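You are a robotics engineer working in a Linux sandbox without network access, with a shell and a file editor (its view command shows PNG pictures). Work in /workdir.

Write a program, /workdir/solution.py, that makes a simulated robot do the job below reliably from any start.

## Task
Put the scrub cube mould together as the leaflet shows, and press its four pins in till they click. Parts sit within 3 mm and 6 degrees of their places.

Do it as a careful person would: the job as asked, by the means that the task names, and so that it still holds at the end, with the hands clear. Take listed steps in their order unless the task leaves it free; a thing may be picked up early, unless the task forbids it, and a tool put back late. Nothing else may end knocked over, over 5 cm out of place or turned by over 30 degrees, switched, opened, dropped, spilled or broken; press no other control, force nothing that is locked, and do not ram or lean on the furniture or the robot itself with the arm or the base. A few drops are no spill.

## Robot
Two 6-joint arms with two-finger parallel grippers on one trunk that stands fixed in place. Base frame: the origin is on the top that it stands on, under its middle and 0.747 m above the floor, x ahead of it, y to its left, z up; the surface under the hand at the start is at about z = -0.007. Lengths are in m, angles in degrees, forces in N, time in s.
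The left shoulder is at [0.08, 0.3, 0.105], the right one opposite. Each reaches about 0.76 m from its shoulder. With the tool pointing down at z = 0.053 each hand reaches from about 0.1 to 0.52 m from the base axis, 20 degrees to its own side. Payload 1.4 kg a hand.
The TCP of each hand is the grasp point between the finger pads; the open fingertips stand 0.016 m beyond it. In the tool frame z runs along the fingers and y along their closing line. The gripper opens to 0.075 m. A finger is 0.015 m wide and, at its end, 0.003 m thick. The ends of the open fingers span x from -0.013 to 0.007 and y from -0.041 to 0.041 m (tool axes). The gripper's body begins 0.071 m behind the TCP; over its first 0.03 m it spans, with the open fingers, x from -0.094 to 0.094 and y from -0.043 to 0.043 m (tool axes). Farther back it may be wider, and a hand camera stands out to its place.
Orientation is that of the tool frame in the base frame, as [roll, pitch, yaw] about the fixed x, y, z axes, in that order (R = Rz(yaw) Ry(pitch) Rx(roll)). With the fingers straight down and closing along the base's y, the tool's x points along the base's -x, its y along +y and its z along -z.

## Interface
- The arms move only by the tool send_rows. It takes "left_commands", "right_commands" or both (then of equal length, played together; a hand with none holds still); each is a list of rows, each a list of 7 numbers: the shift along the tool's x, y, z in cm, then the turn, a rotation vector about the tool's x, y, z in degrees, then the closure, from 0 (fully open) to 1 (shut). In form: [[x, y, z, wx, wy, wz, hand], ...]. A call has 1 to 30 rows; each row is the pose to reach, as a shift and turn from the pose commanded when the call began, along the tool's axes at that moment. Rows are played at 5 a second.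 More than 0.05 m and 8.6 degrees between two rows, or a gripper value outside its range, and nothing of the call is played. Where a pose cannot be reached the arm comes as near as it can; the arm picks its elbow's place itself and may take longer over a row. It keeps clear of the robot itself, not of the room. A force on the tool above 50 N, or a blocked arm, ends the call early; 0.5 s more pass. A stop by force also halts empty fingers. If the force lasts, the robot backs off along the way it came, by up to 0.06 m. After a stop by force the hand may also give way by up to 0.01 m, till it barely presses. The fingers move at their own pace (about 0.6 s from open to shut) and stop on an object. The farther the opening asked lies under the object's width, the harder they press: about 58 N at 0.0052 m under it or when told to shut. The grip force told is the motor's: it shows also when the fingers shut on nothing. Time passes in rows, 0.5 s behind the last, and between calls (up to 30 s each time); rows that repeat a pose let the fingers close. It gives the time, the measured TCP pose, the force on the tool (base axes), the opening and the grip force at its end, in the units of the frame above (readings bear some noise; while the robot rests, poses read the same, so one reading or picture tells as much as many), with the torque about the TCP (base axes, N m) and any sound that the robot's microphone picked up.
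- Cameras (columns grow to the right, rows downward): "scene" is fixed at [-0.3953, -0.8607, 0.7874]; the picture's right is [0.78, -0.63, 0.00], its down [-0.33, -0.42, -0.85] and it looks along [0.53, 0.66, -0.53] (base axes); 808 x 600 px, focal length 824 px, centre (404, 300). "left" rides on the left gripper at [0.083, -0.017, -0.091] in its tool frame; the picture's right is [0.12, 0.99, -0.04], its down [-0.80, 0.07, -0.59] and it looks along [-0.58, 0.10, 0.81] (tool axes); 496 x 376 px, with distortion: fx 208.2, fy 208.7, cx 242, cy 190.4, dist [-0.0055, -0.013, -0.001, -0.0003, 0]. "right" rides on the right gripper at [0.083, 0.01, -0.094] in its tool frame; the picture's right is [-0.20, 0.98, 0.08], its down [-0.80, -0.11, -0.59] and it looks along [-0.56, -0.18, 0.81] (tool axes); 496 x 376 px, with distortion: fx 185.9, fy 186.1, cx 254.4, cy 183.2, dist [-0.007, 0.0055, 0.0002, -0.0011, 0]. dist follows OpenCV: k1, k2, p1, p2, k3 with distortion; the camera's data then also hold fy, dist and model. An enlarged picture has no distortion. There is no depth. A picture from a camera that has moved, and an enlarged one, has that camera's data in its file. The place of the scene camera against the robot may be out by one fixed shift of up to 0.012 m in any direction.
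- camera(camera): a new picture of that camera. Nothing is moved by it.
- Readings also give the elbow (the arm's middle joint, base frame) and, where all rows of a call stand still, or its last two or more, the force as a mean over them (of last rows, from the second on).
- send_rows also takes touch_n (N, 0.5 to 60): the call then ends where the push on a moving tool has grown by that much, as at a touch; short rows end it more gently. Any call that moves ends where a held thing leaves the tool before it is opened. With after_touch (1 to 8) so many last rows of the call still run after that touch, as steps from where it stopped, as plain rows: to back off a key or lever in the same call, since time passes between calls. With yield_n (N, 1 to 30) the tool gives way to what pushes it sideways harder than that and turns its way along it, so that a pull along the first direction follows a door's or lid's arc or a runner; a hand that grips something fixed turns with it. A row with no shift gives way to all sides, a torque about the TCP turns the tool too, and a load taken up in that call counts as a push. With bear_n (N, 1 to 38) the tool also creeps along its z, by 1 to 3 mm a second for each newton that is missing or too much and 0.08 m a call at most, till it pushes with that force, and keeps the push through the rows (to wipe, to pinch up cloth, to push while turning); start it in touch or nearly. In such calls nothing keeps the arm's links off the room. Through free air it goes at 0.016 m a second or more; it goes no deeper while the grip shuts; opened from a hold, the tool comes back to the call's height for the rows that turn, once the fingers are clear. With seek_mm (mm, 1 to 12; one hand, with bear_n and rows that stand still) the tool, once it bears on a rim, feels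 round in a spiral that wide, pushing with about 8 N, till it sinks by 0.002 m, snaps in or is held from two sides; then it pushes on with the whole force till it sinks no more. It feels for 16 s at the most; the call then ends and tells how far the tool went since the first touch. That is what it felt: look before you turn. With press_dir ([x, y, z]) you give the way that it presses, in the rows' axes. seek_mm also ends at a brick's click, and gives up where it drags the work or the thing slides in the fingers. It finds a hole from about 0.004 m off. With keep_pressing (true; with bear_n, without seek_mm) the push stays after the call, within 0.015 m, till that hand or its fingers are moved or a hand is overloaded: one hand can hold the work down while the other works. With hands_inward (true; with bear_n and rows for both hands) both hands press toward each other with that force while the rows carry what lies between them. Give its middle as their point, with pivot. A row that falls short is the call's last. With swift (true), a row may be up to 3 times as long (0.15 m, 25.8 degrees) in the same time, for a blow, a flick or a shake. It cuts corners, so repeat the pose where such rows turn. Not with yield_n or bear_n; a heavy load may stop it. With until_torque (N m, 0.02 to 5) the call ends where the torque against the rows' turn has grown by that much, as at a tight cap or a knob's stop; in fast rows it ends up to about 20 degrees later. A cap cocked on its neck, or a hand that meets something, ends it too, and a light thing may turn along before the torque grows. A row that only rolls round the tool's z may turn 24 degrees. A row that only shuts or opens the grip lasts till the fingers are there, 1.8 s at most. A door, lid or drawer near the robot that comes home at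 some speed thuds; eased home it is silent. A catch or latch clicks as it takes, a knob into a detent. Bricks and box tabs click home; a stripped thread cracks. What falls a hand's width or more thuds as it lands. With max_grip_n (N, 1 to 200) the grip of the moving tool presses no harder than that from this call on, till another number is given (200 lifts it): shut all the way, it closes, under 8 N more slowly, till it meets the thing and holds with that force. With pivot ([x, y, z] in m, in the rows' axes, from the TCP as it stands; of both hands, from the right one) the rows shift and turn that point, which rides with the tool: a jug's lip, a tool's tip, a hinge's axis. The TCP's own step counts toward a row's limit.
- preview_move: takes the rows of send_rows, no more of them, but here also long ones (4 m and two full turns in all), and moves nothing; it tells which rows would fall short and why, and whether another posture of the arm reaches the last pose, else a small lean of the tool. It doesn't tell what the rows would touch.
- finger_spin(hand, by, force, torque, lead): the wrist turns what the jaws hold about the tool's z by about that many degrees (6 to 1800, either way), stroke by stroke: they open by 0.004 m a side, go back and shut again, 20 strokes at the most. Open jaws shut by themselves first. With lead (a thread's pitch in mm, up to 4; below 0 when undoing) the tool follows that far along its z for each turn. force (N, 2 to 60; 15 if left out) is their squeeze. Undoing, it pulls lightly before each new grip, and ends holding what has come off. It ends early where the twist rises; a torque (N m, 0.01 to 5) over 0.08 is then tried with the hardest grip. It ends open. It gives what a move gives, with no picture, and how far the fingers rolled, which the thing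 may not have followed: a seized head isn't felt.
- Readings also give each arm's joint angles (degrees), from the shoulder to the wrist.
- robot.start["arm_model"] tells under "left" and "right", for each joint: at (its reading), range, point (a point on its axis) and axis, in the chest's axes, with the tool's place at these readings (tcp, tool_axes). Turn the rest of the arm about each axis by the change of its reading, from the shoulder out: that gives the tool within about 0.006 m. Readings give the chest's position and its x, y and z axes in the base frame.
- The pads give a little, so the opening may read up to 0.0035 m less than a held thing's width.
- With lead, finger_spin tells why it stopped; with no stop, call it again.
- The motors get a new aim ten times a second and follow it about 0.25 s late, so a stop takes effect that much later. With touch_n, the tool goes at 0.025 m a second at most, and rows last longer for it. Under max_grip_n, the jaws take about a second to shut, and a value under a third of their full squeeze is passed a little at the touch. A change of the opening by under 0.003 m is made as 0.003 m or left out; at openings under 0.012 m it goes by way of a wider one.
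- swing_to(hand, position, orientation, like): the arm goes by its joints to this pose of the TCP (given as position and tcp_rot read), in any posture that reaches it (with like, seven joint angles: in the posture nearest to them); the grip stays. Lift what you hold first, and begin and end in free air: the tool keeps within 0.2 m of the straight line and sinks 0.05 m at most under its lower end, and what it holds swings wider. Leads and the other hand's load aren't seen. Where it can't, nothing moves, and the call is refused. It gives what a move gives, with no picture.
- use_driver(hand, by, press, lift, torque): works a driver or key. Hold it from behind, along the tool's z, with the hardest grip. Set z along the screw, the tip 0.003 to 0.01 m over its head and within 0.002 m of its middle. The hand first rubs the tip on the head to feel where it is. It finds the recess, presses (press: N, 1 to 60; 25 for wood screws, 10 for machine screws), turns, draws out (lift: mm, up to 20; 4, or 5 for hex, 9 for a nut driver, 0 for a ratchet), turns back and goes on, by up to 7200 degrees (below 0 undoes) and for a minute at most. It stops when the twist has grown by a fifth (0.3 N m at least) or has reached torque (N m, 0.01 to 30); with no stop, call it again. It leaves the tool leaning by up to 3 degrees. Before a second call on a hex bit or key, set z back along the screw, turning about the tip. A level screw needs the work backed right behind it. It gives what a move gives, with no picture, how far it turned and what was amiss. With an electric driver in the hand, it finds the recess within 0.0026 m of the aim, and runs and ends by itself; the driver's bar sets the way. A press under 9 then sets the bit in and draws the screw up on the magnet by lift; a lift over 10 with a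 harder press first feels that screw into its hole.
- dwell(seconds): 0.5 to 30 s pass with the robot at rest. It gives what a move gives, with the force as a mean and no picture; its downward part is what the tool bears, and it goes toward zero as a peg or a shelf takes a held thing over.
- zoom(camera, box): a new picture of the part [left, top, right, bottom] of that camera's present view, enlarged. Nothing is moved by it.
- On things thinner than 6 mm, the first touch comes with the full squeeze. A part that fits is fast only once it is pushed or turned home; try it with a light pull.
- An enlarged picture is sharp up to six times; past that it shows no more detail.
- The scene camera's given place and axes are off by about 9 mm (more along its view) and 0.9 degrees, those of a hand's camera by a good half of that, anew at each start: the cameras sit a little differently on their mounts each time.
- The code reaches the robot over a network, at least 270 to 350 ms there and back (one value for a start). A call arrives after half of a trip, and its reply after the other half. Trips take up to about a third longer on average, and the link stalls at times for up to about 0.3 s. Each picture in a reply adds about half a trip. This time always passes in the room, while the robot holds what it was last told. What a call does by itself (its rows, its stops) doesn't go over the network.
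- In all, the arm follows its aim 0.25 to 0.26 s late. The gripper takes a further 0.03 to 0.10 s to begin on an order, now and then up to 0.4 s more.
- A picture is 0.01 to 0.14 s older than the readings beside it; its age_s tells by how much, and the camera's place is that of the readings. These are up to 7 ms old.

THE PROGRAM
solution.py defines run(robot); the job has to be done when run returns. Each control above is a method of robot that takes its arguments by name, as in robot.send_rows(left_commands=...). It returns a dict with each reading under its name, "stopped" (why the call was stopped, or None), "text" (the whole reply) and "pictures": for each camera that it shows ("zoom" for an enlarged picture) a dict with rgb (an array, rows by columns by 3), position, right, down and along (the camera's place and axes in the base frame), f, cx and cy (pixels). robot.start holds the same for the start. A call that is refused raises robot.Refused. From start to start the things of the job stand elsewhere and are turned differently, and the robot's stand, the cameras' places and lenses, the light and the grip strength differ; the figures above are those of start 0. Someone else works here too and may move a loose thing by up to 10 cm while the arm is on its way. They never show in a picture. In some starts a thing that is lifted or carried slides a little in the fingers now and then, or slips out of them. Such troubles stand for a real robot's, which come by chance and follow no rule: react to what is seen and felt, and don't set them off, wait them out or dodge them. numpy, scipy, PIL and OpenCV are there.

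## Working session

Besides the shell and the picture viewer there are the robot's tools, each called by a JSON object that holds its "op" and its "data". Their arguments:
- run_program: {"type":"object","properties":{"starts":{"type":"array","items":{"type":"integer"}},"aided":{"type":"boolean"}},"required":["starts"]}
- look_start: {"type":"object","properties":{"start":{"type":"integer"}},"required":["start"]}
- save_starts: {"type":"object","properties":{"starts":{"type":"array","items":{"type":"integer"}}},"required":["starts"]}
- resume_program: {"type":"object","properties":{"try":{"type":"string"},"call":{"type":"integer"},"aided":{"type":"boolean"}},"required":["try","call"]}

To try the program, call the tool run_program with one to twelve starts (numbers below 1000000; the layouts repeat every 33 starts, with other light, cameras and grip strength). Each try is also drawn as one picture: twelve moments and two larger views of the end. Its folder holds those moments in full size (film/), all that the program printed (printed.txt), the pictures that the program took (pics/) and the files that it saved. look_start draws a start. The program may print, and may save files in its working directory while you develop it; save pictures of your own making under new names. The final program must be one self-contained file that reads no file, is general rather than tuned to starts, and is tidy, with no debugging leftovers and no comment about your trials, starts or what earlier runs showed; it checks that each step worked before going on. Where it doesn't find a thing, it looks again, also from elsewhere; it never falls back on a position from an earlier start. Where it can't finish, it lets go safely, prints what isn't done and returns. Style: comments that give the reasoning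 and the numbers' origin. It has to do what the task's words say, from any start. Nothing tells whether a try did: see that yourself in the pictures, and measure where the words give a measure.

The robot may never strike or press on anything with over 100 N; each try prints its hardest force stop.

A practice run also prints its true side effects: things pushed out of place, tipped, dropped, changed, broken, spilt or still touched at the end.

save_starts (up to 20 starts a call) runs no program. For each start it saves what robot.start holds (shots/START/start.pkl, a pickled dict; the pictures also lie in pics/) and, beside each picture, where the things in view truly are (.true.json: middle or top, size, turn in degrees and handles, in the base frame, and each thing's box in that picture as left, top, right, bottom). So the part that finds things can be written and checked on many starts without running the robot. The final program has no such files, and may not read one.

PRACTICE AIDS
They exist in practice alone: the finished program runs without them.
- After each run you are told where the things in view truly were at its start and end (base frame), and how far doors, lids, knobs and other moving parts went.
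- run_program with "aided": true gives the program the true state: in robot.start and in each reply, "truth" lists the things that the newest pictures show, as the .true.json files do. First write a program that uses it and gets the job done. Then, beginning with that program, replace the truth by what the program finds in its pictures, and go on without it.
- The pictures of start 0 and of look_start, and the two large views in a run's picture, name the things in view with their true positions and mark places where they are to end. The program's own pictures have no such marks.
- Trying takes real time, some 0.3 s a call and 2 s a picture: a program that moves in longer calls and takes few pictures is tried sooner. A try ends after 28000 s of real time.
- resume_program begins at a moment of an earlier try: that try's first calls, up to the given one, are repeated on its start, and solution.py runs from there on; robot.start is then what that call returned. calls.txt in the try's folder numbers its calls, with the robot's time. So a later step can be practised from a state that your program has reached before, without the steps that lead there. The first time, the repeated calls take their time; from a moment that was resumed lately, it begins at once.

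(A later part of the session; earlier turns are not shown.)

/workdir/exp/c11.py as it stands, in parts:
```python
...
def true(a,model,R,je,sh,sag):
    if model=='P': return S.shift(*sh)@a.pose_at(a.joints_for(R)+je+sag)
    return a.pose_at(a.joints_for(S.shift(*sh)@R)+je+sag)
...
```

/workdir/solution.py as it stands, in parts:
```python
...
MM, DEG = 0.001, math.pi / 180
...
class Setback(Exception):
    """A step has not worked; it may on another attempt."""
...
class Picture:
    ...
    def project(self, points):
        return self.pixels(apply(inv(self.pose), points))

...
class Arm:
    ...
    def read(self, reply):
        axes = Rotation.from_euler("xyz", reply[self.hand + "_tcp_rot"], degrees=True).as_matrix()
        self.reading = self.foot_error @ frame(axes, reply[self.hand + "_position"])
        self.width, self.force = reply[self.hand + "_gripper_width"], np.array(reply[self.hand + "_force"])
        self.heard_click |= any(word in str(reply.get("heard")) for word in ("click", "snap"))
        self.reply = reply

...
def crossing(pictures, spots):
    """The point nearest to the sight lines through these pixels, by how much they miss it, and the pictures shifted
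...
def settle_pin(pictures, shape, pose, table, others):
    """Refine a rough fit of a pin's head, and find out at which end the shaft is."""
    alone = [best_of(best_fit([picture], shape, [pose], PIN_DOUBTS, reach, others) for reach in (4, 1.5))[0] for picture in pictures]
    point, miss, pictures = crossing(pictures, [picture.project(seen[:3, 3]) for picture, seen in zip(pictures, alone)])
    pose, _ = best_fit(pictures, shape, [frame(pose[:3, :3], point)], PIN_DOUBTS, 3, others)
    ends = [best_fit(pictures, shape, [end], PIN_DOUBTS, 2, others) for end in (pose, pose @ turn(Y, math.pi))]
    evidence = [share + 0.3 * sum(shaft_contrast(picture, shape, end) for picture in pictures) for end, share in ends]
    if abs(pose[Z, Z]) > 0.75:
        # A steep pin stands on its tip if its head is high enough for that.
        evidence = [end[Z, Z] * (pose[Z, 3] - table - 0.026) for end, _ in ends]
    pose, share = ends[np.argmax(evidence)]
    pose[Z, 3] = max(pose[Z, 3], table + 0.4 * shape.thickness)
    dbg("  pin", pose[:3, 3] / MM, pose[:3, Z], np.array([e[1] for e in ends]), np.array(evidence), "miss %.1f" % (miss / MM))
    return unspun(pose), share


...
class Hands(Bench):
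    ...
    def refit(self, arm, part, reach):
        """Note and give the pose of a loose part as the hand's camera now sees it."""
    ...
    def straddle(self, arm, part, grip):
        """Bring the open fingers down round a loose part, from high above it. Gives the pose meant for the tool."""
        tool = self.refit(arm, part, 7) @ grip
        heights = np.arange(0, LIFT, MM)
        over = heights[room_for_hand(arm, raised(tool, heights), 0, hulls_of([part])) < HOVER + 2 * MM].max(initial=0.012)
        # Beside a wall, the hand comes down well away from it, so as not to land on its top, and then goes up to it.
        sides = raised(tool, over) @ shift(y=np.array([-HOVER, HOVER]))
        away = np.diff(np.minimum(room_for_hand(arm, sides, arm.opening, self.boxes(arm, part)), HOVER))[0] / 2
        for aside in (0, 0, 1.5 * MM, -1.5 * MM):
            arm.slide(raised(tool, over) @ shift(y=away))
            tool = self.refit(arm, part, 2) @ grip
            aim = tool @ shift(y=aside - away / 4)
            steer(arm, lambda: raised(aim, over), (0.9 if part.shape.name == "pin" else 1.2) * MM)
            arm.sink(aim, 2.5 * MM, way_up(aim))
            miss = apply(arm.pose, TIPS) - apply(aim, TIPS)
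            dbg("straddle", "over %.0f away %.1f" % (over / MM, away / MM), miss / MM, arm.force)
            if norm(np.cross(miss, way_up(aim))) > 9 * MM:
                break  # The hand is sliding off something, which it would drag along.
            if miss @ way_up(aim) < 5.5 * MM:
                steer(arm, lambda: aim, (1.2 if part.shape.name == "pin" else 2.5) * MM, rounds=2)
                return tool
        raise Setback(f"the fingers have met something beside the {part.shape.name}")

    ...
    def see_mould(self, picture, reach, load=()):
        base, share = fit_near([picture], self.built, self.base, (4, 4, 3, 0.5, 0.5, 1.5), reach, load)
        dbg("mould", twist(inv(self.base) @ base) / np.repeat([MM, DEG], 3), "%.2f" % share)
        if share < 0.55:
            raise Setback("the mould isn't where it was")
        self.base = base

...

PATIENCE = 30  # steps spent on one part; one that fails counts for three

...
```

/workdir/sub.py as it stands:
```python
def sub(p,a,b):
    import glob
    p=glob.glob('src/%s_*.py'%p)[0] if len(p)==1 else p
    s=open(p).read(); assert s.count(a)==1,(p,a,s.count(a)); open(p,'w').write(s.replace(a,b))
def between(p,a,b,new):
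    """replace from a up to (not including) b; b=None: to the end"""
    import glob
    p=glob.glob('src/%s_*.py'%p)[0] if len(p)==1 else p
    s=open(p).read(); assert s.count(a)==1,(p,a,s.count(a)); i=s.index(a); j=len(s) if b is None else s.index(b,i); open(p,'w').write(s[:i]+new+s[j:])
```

```bash
cd /workdir && cat src/g_bench.py; cat sumr.sh; cat pr.sh
```

```text
# ---------------------------------------------------------------- the bench

PARKED = np.array([-75, -20, 100, 70, 90, 0]) * DEG  # either arm, swung out to its own side with the hand raised
TALLEST = 0.075  # nothing of the kit stands higher above the table


def facing(pose, like):
    """Of the two poses that look the same for a part with two like ends, the one nearer to another."""
    return pose if pose[:3, X] @ like[:3, X] > 0 else pose @ turn(Z, math.pi)


def tray_side(name):
    return LEFT if name == "pin" or PLATES[name][4] else RIGHT


class Bench:
    """The two arms, and what their cameras have told of the things on the table."""

    def __init__(self, robot):
        self.arms = left, right = Arm(robot, "left"), Arm(robot, "right")
        left.partner, right.partner = right, left
        self.table, self.base, self.unit, self.shapes = 0.0, None, MM, {}
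        self.built = []  # the mould so far, in the base's frame
        self.unchecked = False  # whether its last part has yet to be found home
        self.loose = []  # the parts seen elsewhere, in the robot's frame
        self.trays, self.tray_homes = {}, {}  # by side
        self.handing = False  # whether both arms are at work, to hand a plate over
        self.random = np.random.default_rng(0)

    def mould(self):
        return [Part(shape, self.base @ pose) for shape, pose in self.built]

    def others(self, without=None):
        return [part for part in [*self.mould(), *self.loose, *self.trays.values()] if part is not without]

    def on_base(self, part):
        return np.all(np.abs(apply(inv(self.base), part.pose[:3, 3])[:2]) < np.array(BASE_HALF) * self.unit)

    def loose_parts(self, name):
        return [part for part in self.loose if part.shape.name == name]

    def forget(self, part):
        self.loose = [other for other in self.loose if other is not part]

    def other_hand(self, arm):
        """In a handover, the other hand and then what it holds; at other times that is parked out of the way."""
        other = arm.partner
        load = [] if other.held is None else [Part(other.held, other.pose @ other.hold)]
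        return [Part(hand_shape(), other.pose), *load] if self.handing else []

    def boxes(self, arm, without=None, high=False):
        """All that the arm has to keep clear of; with high, it stays above whatever may stand on the table."""
        other = arm.partner
        boxes = [*FIXTURES, (self.tray_homes.get(LEFT, NEAREST_TRAY), *SIDE_TABLE), (arm.foot, *FOOT), (other.foot, *FOOT),
                 (other.foot, *TURRET), (other.true_links(other.joints)[1], *BOOM),
                 (shift(), (-1, -1, -1), (1, 1, self.table + TALLEST * high))]
        return boxes + hulls_of(self.others(without))

    def arm_for(self, point):
        return self.arms[int(point[Y] < 0)]

    def park(self, arm):
        if np.abs(arm.joints - PARKED).max() > 10 * DEG:
            arm.follow(route(arm, PARKED, self.boxes(arm, high=True) + hulls_of(self.other_hand(arm))))

    def travel(self, arm, posture, high=False, opening=None):
        """Bring one arm to a posture, the other out of its way first."""
        if opening is not None:
            arm.opening = opening
        if not self.handing:
            self.park(arm.partner)
        arm.follow(route(arm, posture, self.boxes(arm, high=high) + hulls_of(self.other_hand(arm))))

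    def view(self, arm, target, distances, merit=lambda postures, sights: -sights[:, Z]):
        """Go to look at the target, as steeply as may be unless another merit is given."""
        postures, sights = viewpoints(arm, target, distances, self.boxes(arm, high=True) + hulls_of(self.other_hand(arm)))
        folded = np.maximum(0.15 - arm.wrist_reach(postures), 0)
        self.travel(arm, postures[np.argmax(merit(postures, sights) - 10 * folded - 0.01 * norm(postures - arm.joints))], high=True)

    def calibrate(self, arm, hint):
        """Look at the bare base from seven sides, to learn how this arm errs. Gives the base's pose and scale."""
        shape, targets = base_shape(1.0), itertools.cycle([hint, (0.29, 0.1, 0), (0.29, -0.1, 0), (0.29, 0.3, 0)])
        base, pictures, sightings, visited = None, [], [], []

        def novelty(postures, sights):
            return norm((postures[:, None] - visited) * (1, 1, 1, 1, 1, 0.5)).min(1) - 3 * sights[:, Z]

        for _ in range(20):
            try:
                if base is None:
                    self.view(arm, next(targets), [0.32])
                else:
                    self.view(arm, base[:3, 3], (0.24, 0.28, 0.32), novelty)
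            except Setback:
                base = None
                continue
            picture = arm.look()
            pictures.append(picture)
            visited.append(arm.joints)
            base = find_base(picture, shape, BASE_HEIGHT * MM)
            if base is None:
                dbg("no base")
                continue
            base = facing(base, turn(Z, -90 * DEG))
            sightings.append((arm.joints_for(arm.reading), inv(picture.pose) @ base))
            tips = find_fingertips(arm, pictures) if len(sightings) >= 7 else None
            if tips is None:
                continue
            fitted, scale, worst = calibrate(arm, sightings, tips, shift(*base[:2, 3], 0.014) @ turn(Z, yaw_of(base)))
            dbg("calib", arm.hand, fitted[:3, 3] / MM, round(yaw_of(fitted) / DEG, 1), "scale %.4f worst %.1f" % (scale, worst), arm.joint_errors / DEG)
            keep("calib", hand=arm.hand, base=fitted, scale=scale, je=arm.joint_errors, me=arm.mount_error, sightings=sightings, tips=tips)
            if worst < 7:
                # The base is white, which tells this camera's colour cast.
                spots = picture.project(apply(base, grid(np.linspace(-0.09, 0.09, 10), (-0.04, 0, 0.04), [0]).T))
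                arm.gains, arm.calibrated = 215 / np.median(sample(picture.rgb, spots[picture.shows(spots)]), 0), True
                # Sightings can't tell a shift that all readings share, but in the first posture they give the tool's place truly.
                change = shift(*gap(arm.pose_at(arm.joints_by(arm.foot_error @ arm.first_reading)), arm.first_reading)[:3])
                arm.restand(change)
                dbg("restand", change[:3, 3] / MM, (change @ fitted)[:3, 3] / MM)
                return change @ fitted, scale
            # The sightings disagree, so the base has been moved between them.
            sightings = sightings[3:]
        raise Setback(f"the {arm.hand} camera doesn't find the base")

    def set_up(self):
        left, right = self.arms
        by_right, right_scale = self.calibrate(right, (0.29, 0.05, 0))
        by_left, left_scale = self.calibrate(left, by_right[:3, 3])
        # The arms still disagree by some millimetres; both are to tell of one frame.
        self.base = by_left
        if norm(gap(by_left, by_right)[:3]) < 0.035:
            self.base = nudged(by_left, gap(by_left, by_right) / 2)
            left.restand(self.base @ inv(by_left))
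            right.restand(self.base @ inv(by_right))
        scale = (left_scale + right_scale) / 2
        self.unit, self.table = scale * MM, self.base[Z, 3] - BASE_HEIGHT * scale * MM
        self.shapes = {"pin": pin_shape(scale), **{name: plate_shape(name, scale) for name in PLATES}}
        self.built = [Part(base_shape(scale), np.eye(4))]

    def outlooks(self, side, hints=()):
        """Yield pictures of the table from one place after another, beginning on this side of the base and at these points."""
        spots = grid(np.arange(TABLE[0][X], TABLE[1][X], 0.015), np.arange(TABLE[0][Y], TABLE[1][Y], 0.015), [self.table]).T
        # The trays stand about 0.27 m beside the base. A place grows less likely each time that a picture shows it.
        distances = norm(spots[:, :2] - self.base[:2, 3] - (0, side * 0.27))
        odds = np.exp(-distances / 0.15) * np.where(distances < 0.15, 3, 1) + sum(3 * np.exp(-norm(spots - hint) / 0.05) for hint in hints)

        def merit(postures, sights):
            shown = arm.would_see(postures, spots) @ odds
            return shown / (shown.max() + 1e-12) - sights[:, Z]

        for _ in range(16):
            target = spots[odds.argmax()] + self.random.normal(size=3) * (0.01, 0.01, 0)
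            arm = self.arm_for(target)
            try:
                self.view(arm, target, (0.3, 0.33), merit)
            except Setback:
                odds[norm(spots - target) < 0.06] /= 5
                continue
            odds[arm.would_see(arm.joints, spots)] /= 5
            yield arm.look()

    def survey(self, wanted):
        """Look for standing plates until as many of each kind are known as wanted says."""
        found, parts, floor = [], [], self.table + TRAY[2] * self.unit
        self.loose = [part for part in self.loose if part.shape.name not in wanted]

        def scan(picture):
            """Note the plates of which both ends show, and give those of which that has yet to be."""
            seen = [sighting for name in wanted for sighting in find_plates(picture, self.shapes[name], floor, self.others())
                    if not self.on_base(sighting[1])]
            found.extend((score, part) for score, part in seen if picture.shows(picture.project(beyond_ends(part, 0.005))).all())
            return [part for _, part in seen if not any(same_place(other.pose, part.pose) for _, other in found)]

        for picture in itertools.islice(self.outlooks(tray_side(next(iter(wanted)))), 6):
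            if glimpsed := scan(picture):
                ends = np.concatenate([beyond_ends(part, 0.015) for part in glimpsed])
                arm = self.arm_for(ends.mean(0))
                with contextlib.suppress(Setback):
                    self.view(arm, ends.mean(0), (0.24, 0.28), lambda postures, sights: arm.would_see(postures, ends).mean(1) - sights[:, Z])
                    scan(arm.look())
            parts = []
            for _, part in sorted(found, key=lambda sighting: -sighting[0]):
                if not any(same_place(other.pose, part.pose) for other in parts):
                    parts.append(part)
            if all(sum(part.shape.name == name for part in parts) >= count for name, count in wanted.items()):
                break
        self.loose += parts

    def examine_plate(self, arm, shape, middle):
        """Look from both its sides at a plate that has its middle near this pose, and give it as it lies."""
        points, pictures = apply(middle @ centred(shape).pose, shape.points[::25]), []
        for side in np.outer((-1, 1), unit(np.cross(middle[:3, X], (0, 0, 1)))):
            self.view(arm, middle[:3, 3], (0.2, 0.24, 0.28),
                      lambda postures, sights: np.minimum(sights @ side, 0.4) - sights[:, Z] + arm.would_see(postures, points).mean(1))
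            pictures.append(arm.look())
        pose = find_fallen(pictures, shape, middle[Z, 3], self.others() + self.other_hand(arm)[:1])
        if pose is None:
            raise Setback(f"the {shape.name} can't be made out")
        return Part(shape, pose)

    def survey_fallen(self, name, count):
        """Look for plates that lie anyhow, first between their tray and the mould, until this many loose ones are known."""
        shape, outlooks = self.shapes[name], self.outlooks(tray_side(name) / 2)
        while len(self.loose_parts(name)) < count and (picture := next(outlooks, None)):
            for middle in fallen_guesses(picture, shape, self.table + 0.03, self.others())[:1]:
                with contextlib.suppress(Setback):
                    self.loose.append(self.examine_plate(self.arm_for(middle[:3, 3]), shape, middle))

    def place_tray(self, side):
        """Most plates stand in the slots of their tray, so while all are there they tell where it is."""
        plates = [part for part in self.loose if part.shape.name in PLATES and tray_side(part.shape.name) == side]
        poses = sorted((facing(part.pose, turn(Z, -90 * DEG)) for part in plates), key=lambda pose: pose[X, 3])
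        if len(poses) != len(TRAY_SLOTS[side]):
            return
        middles = [apply(pose, (0, -slot * self.unit, 0)) for pose, slot in zip(poses, TRAY_SLOTS[side])]
        pose = shift(*np.median(middles, 0)[:2], self.table) @ turn(Z, np.median([yaw_of(pose) for pose in poses]))
        self.trays[side] = Part(tray_shape(self.unit / MM, side), pose)
        self.tray_homes.setdefault(side, pose.copy())

    def see_tray(self, picture):
        """The left tray's pose by this picture, and the length of its outline that was found there."""
        tray, others = self.trays[LEFT], self.others(self.trays[LEFT])
        pose, share = fit_near([picture], [Part(tray.shape, np.eye(4))], tray.pose, (15, 15, 1.5, 0.3, 0.3, 5), 15, others)
        return pose, share * len(Outline(picture, tray.shape, pose, others).uv) * 2.5 * self.unit

    def find_mould(self):
        """Look where the mould is now."""
        x, y = self.base[:2, 3]
        for dx, dy in [(0, 0), (0, 0.08), (0, -0.08), (-0.06, 0), (0.06, 0)]:
            arm = min(self.arms, key=lambda arm: abs(arm.shoulder[Y, 3] - y - dy) + 0.3 * (arm.held is not None))
            try:
                self.view(arm, (x + dx, y + dy, self.table), (0.3, 0.33))
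            except Setback:
                continue
            picture = arm.look()
            guesses = [self.base, *(facing(pose, self.base) for pose in base_guesses(picture, self.built[0].shape, self.base[Z, 3]))]
            for shape, seat in [part for part in self.built if part.shape.name in PLATES][-1:]:
                plates = find_plates(picture, shape, (self.base @ seat)[Z, 3], [], 0)
                guesses += [facing(plate.pose, self.base @ seat) @ inv(seat) for _, plate in plates]
            fits = [fit([picture], self.built, guess, (8, 8, 3, 0.5, 0.5, 3), 8) for guess in guesses]
            pose, share = max(fits, key=lambda result: result[1])
            dbg("find mould", gap(self.base, pose) / np.repeat([MM, DEG], 3), np.array([f[1] for f in fits]))
            if share > 0.65:
                self.base = pose
                return
        raise Setback("the mould can't be found")

    def hidden_share(self, arm, points, sights):
        """For each direction of sight, the share of the points that known things hide."""
        eyes, ends = (points - 0.1 * sights[:, None]).reshape(-1, 3), np.tile(points, (len(sights), 1))
        hidden = [blocked(apply(inv(pose), eyes), apply(inv(pose), ends), np.array([box])) for pose, *box in self.boxes(arm)]
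        return np.any(hidden, 0).reshape(len(sights), -1).mean(1)

    def examine_pins(self, near):
        """Look closely from two sides at what seems to be a pin, and note the pins that are there."""
        arm, pictures = self.arm_for(near), []
        patch = grid(*(near[:2, None] + np.linspace(-0.012, 0.012, 4)), [self.table + 0.012]).T

        def merit(postures, sights):
            apart = sum(np.arccos(np.clip(sights @ unit(near - picture.pose[:3, 3]), math.cos(40 * DEG), 1)) for picture in pictures)
            return apart - sights[:, Z] - self.hidden_share(arm, patch, sights)

        for _ in range(2):
            self.view(arm, near, (0.2, 0.24, 0.28), merit)
            pictures.append(arm.look(near + grid(*[(-0.03, 0.03)] * 3).T))
        for pose in find_pins(pictures, self.shapes["pin"], near, self.table, [part for part in self.others() if part.shape.name != "pin"]):
            if np.all(norm(self.known_pins() - pose[:3, 3]) > 0.012):
                self.loose.append(Part(self.shapes["pin"], pose))

    def known_pins(self):
        return np.reshape([part.pose[:3, 3] for part in self.others() if part.shape.name == "pin"], (-1, 3))

    def survey_pins(self, count, pictures=None):
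        """Look for pins until this many loose ones are known."""
        last_seen = [part.pose[:3, 3] for part in self.loose_parts("pin")]
        self.loose = [part for part in self.loose if part.shape.name != "pin"]
        for picture in itertools.islice(self.outlooks(LEFT, last_seen), pictures):
            # Half of its outline tells the tray's place to about 5 mm.
            (shape, known), (pose, length) = self.trays[LEFT], self.see_tray(picture)
            if length > 0.45 and norm(apply(pose, shape.points) - apply(known, shape.points)).max() > 0.01:
                dbg("TRAY moved", gap(known, pose) / np.repeat([MM, DEG], 3))
                known[:] = shift(*pose[:2, 3], self.table) @ turn(Z, yaw_of(pose))
            for spot in red_spots(picture):
                eye, ray = picture.pose[:3, 3], picture.ray(spot)
                near = eye + ray * (self.table + 0.025 - eye[Z]) / min(ray[Z], -0.01)
                if on_table(near) and np.all(norm(np.cross(self.known_pins() - eye, ray)) > 0.014):
                    with contextlib.suppress(Setback):
                        self.examine_pins(near)
            if len(self.loose_parts("pin")) >= count:
                return
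#!/bin/bash
for d in $(ls -d runs/$1_* | sort -V); do echo "== $d"; grep -E "SETBACK|STOP|CRASH|INJECT|OFFER|SHOVE|TRAY|Error|[Dd]one|slid |^wall |no base" $d/printed.txt | cut -c1-${2:-170} | sed 's/ *$//'; done
#!/bin/bash
# pr.sh run from to [exclude regex]
cut -c1-190 runs/$1/printed.txt | sed 's/ *$//' | awk -F'[][]' -v a=$2 -v b=$3 '$2>=a && $2<=b' | grep -Ev "${4:-^$}" | sed -E 's/ +/ /g'
```

```bash
cd /workdir && cp -r src src_032 && cat > /tmp/e1.py <<'EOF'
import sys; sys.path.insert(0,'/workdir')
from sub import *
sub('i','''            tool = self.refit(arm, part, 2) @ grip
            aim =''','''            try:
                tool = self.refit(arm, part, 2) @ grip
            except Setback:
                # From this close, shut fingers may hide the part; open ones don't.
                if arm.opening > 0:
                    raise
            aim =''')
sub('i','''        if share < 0.55:
            raise Setback("the mould isn't where it was")''','''        # The short reaches serve close views, in which fewer of the edges stand out.
        if share < (0.55 if reach >= 6 else 0.42):
            raise Setback("the mould isn't where it was")''')
sub('j','PATIENCE = 30','PATIENCE = 45')
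sub('f','''    point, miss, pictures = crossing(pictures, [picture.project(seen[:3, 3]) for picture, seen in zip(pictures, alone)])
    pose, _ = best_fit''','''    point, _, pictures = crossing(pictures, [picture.project(seen[:3, 3]) for picture, seen in zip(pictures, alone)])
    pose, _ = best_fit''')
sub('f',''', np.array(evidence), "miss %.1f" % (miss / MM))''',''', np.array(evidence))''')
EOF
python3 /tmp/e1.py
cat > mkfinal.py <<'EOF'
import glob, re, ast, sys
text = "".join(open(f).read() for f in sorted(glob.glob('src/[a-y]_*.py')))
lines = [l for l in text.split("\n") if not re.search(r'\b(dbg|keep|dbg_index|save_state)\(', l) and not l.rstrip().endswith('#dev')]
out = "\n".join(lines).rstrip("\n") + "\n"
ast.parse(out)
open(sys.argv[1] if len(sys.argv) > 1 else 'solution.py', 'w').write(out)
import collections
print(len(lines), 'lines', {n: sum(len(l) > n for l in lines) for n in (100, 120, 125, 130, 135, 140, 150)})
EOF
python3 mkfinal.py /tmp/final.py; grep -n "\.force\|\.reply\b" /tmp/final.py; cat exp/fake.py | head -80; ls shots/3 shots/3/pics
```

```text
2247 lines {100: 373, 120: 103, 125: 55, 130: 28, 135: 13, 140: 6, 150: 0}
615:        self.width, self.force = reply[self.hand + "_gripper_width"], np.array(reply[self.hand + "_force"])
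617:        self.reply = reply
646:            if self.reply["stopped"] or "out of reach" in self.reply["text"]:
649:                raise Setback(f"the {self.hand} arm was stopped: {self.reply['stopped'] or 'out of reach'}")
"""kinematic dry run: no pictures; perception is bypassed"""
import sys,time; sys.path.insert(0,'exp')
from p1 import *
from scipy.spatial.transform import Rotation as R
class Fake:
    class Refused(Exception): pass
    def __init__(s,start):
        s.start=start; s.state=dict(start); s.calls=0; s.rows=0; s.obj=0
        s.cmd={h:S.frame(R.from_euler('xyz',start[h+'_tcp_rot'],degrees=True).as_matrix(),start[h+'_position']) for h in('left','right')}
    def reply(s):
        s.calls+=1
        for h,c in s.cmd.items(): s.state[h+'_position']=c[:3,3]; s.state[h+'_tcp_rot']=R.from_matrix(c[:3,:3]).as_euler('xyz',degrees=True)
        return dict(s.state,stopped=None,text='',heard='snap')
    def swing_to(s,**k): return s.reply()
    def send_rows(s,**k):
        for h in s.cmd:
            if h+'_commands' in k:
                prev=np.eye(4); assert 1<=len(k[h+'_commands'])<=30
                for row in np.array(k[h+'_commands']):
                    m=S.motion(np.r_[row[:3]/100,row[3:6]*DEG]); t=S.twist(S.inv(prev)@m); prev=m; s.rows+=1
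                    assert S.norm(t[:3])<.05 and S.norm(t[3:])<8.6*DEG and 0<=row[6]<=1,(t,row)
                    a=s.arms[h]; assert a.slack(a.joints_for(s.cmd[h]@m))>0,('limit',a.joints_for(s.cmd[h]@m)/DEG)
                s.cmd[h]=s.cmd[h]@m; s.state[h+'_gripper_width']=max((1-row[6])*.075,s.obj)
        return s.reply()
def dry(n,pins,plates=True):
    job,g=world(n,S.Job); rb=Fake(job.arms[0].robot.start); rb.arms={a.hand:a for a in job.arms}
    for a in job.arms: a.robot=rb; a.look=lambda *x:None
    job.refit=lambda arm,part,reach:part.pose.copy(); job.see_held=lambda arm,p=None:arm.hold; job.see_mould=lambda *a:None; job.known={*S.PLATES,'pin'}
    pick=job.pick
    def pk(move): rb.obj=move.kind.width; pick(move)
    job.pick=pk
    def add(name):
        job.fetch(name); job.deliver([a for a in job.arms if a.held][0])
    job.loose+=[S.Part(job.shapes['pin'],p) for p in pins(job,g)]
    for name in S.PLATES:
        while job.open_seats(name):
            if plates: add(name)
            else: job.built.append(S.Part(job.shapes[name],job.open_seats(name)[0]))
    for it in range(12):
        if not job.loose: break
        k=len(job.built); add('pin')
        if len(job.built)>k: rb.obj=0; job.inspect=lambda p:S.shift(z=-.01); job.forget_clicks(); job.bring_home(job.built[-1])
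    assert not job.loose,'loops'
    print(n,'calls',rb.calls,'rows',rb.rows)
def somepins(job,g,flip=0):
    import json
    out=[]; n=job.n; rng=np.random.default_rng(n+100*flip)
    for t in g('locking pin'):
        hs=np.arange(0,360,3.); tilt=t['tilt']*DEG; L=25.6*job.unit; r=9.03*job.unit
        P=S.shift(*t['centre'])@S.turn(2,hs*DEG)@S.turn(1,tilt)
        dev=np.abs((hs-t['yaw'])%180-90); cost=np.minimum((dev/(3+2*abs(t['tilt']-90)))**2,9) if rng.uniform()<.6 else np.zeros(len(hs))
        P=P@S.shift(z=9.85*job.unit); pts=S.apply(S.inv(job.trays[1].pose)@P,job.shapes['pin'].points[::10])
        for lo,hi in job.trays[1].shape.hulls: cost+=np.maximum(np.minimum(pts-lo,hi-pts).min(-1).max(-1)/S.MM-.7,0)**2
        w=S.apply(P,job.shapes['pin'].points[::10]); cost+=np.maximum((.104-w[...,0].min(1))*1000,0)**2*(abs(t['centre'][1]-.3)<.11)
        if abs(t['tilt']-90)>5 and t['tilt']>50:
            low=S.apply(S.inv(job.trays[1].pose)@P,np.outer(np.linspace(-33,-16,8) if t['tilt']>90 else np.linspace(-15,15,8),(0,0,job.unit)))
            cost+=np.abs(np.maximum(abs(low[...,0])/job.unit-115,abs(low[...,1])/job.unit-117)).min(1)**2/4
        out.append(P[np.argmin(cost+rng.uniform(0,.01,len(hs)))])
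    return out
if __name__=='__main__':
    S.dbg=lambda *a: print(*a) if a[0] in('MOVE','LAY') else None
    np.set_printoptions(precision=1)
    for n in map(int,sys.argv[1:]):
        t0=time.time(); dry(n,somepins); print('%.0fs'%(time.time()-t0))
shots/3:
pics
start.pkl

shots/3/pics:
000_left.json
000_left.png
000_left.true.json
000_right.json
000_right.png
000_right.true.json
000_scene.json
000_scene.png
000_scene.true.json
```

```bash
cd /workdir && ls runs | head -20; ls v | grep -i leaf; python3 - <<'EOF'
import json
for n in (0,3,7,34):
    d=json.load(open(f'shots/{n}/pics/000_scene.true.json'))
    things=d if isinstance(d,list) else d.get('things',d)
    print(n,[ (t.get('name'), t.get('box')) for t in things if 'leaf' in str(t.get('name')).lower() or 'card' in str(t.get('name')).lower()], sorted({t.get('name') for t in things}))
EOF
```

```text
002_start1
004_start4
005_start4
006_start0
006_start12
006_start19
007_start12
008_start4
009_start0
009_start12
009_start19
009_start3
009_start5
009_start8
010_start12
010_start18
010_start27
010_start5
011_start12
011_start5
0 [('card pack', [628, 330, 716, 396])] ['card pack', 'cross divider', 'end wall', 'locking pin', 'long divider', 'mould end tray', 'mould side tray', 'side wall']
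3 [] ['cross divider', 'end wall', 'locking pin', 'long divider', 'mailer bundle', 'mould end tray', 'mould side tray', 'side wall']
7 [] ['cross divider', 'end wall', 'locking pin', 'long divider', 'mould end tray', 'mould side tray', 'side wall', 'twine spool']
34 [('card pack', [755, 340, 808, 399])] ['card pack', 'cross divider', 'end wall', 'locking pin', 'long divider', 'mould end tray', 'mould side tray', 'side wall']
```

View /workdir/start0/pics/000_scene.png

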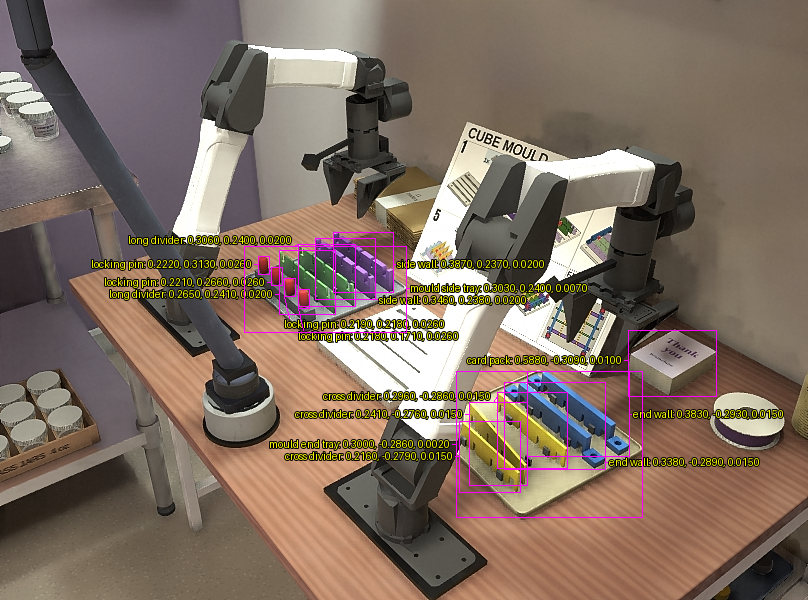

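```bash
cd /workdir && ls runs/002_start1/pics | head -30; ls runs/032_start101/ runs/032_start101/pics | head -30; python3 - <<'EOF'
from PIL import Image
ns=[1,2,3,5,7,8,14,20,26,30,34,38]
W=Image.new('RGB',(4*420,3*380))
for i,n in enumerate(ns):
    im=Image.open(f'shots/{n}/pics/000_scene.png').crop((330,70,680,387)).resize((420,380),Image.LANCZOS)
    W.paste(im,((i%4)*420,(i//4)*380))
W.save('v/leaflets.png')
EOF
```

```text
000_left.json
000_left.png
000_right.json
000_right.png
000_scene.json
000_scene.png
runs/032_start101/:
calls.txt
film
film.png
log.pkl
pics
printed.txt
solution.py

runs/032_start101/pics:
000_left.json
000_left.png
000_right.json
000_right.png
000_scene.json
000_scene.png
006_zoom.json
006_zoom.png
011_zoom.json
011_zoom.png
014_zoom.json
014_zoom.png
020_zoom.json
020_zoom.png
022_zoom.json
022_zoom.png
026_zoom.json
026_zoom.png
030_zoom.json
030_zoom.png
```

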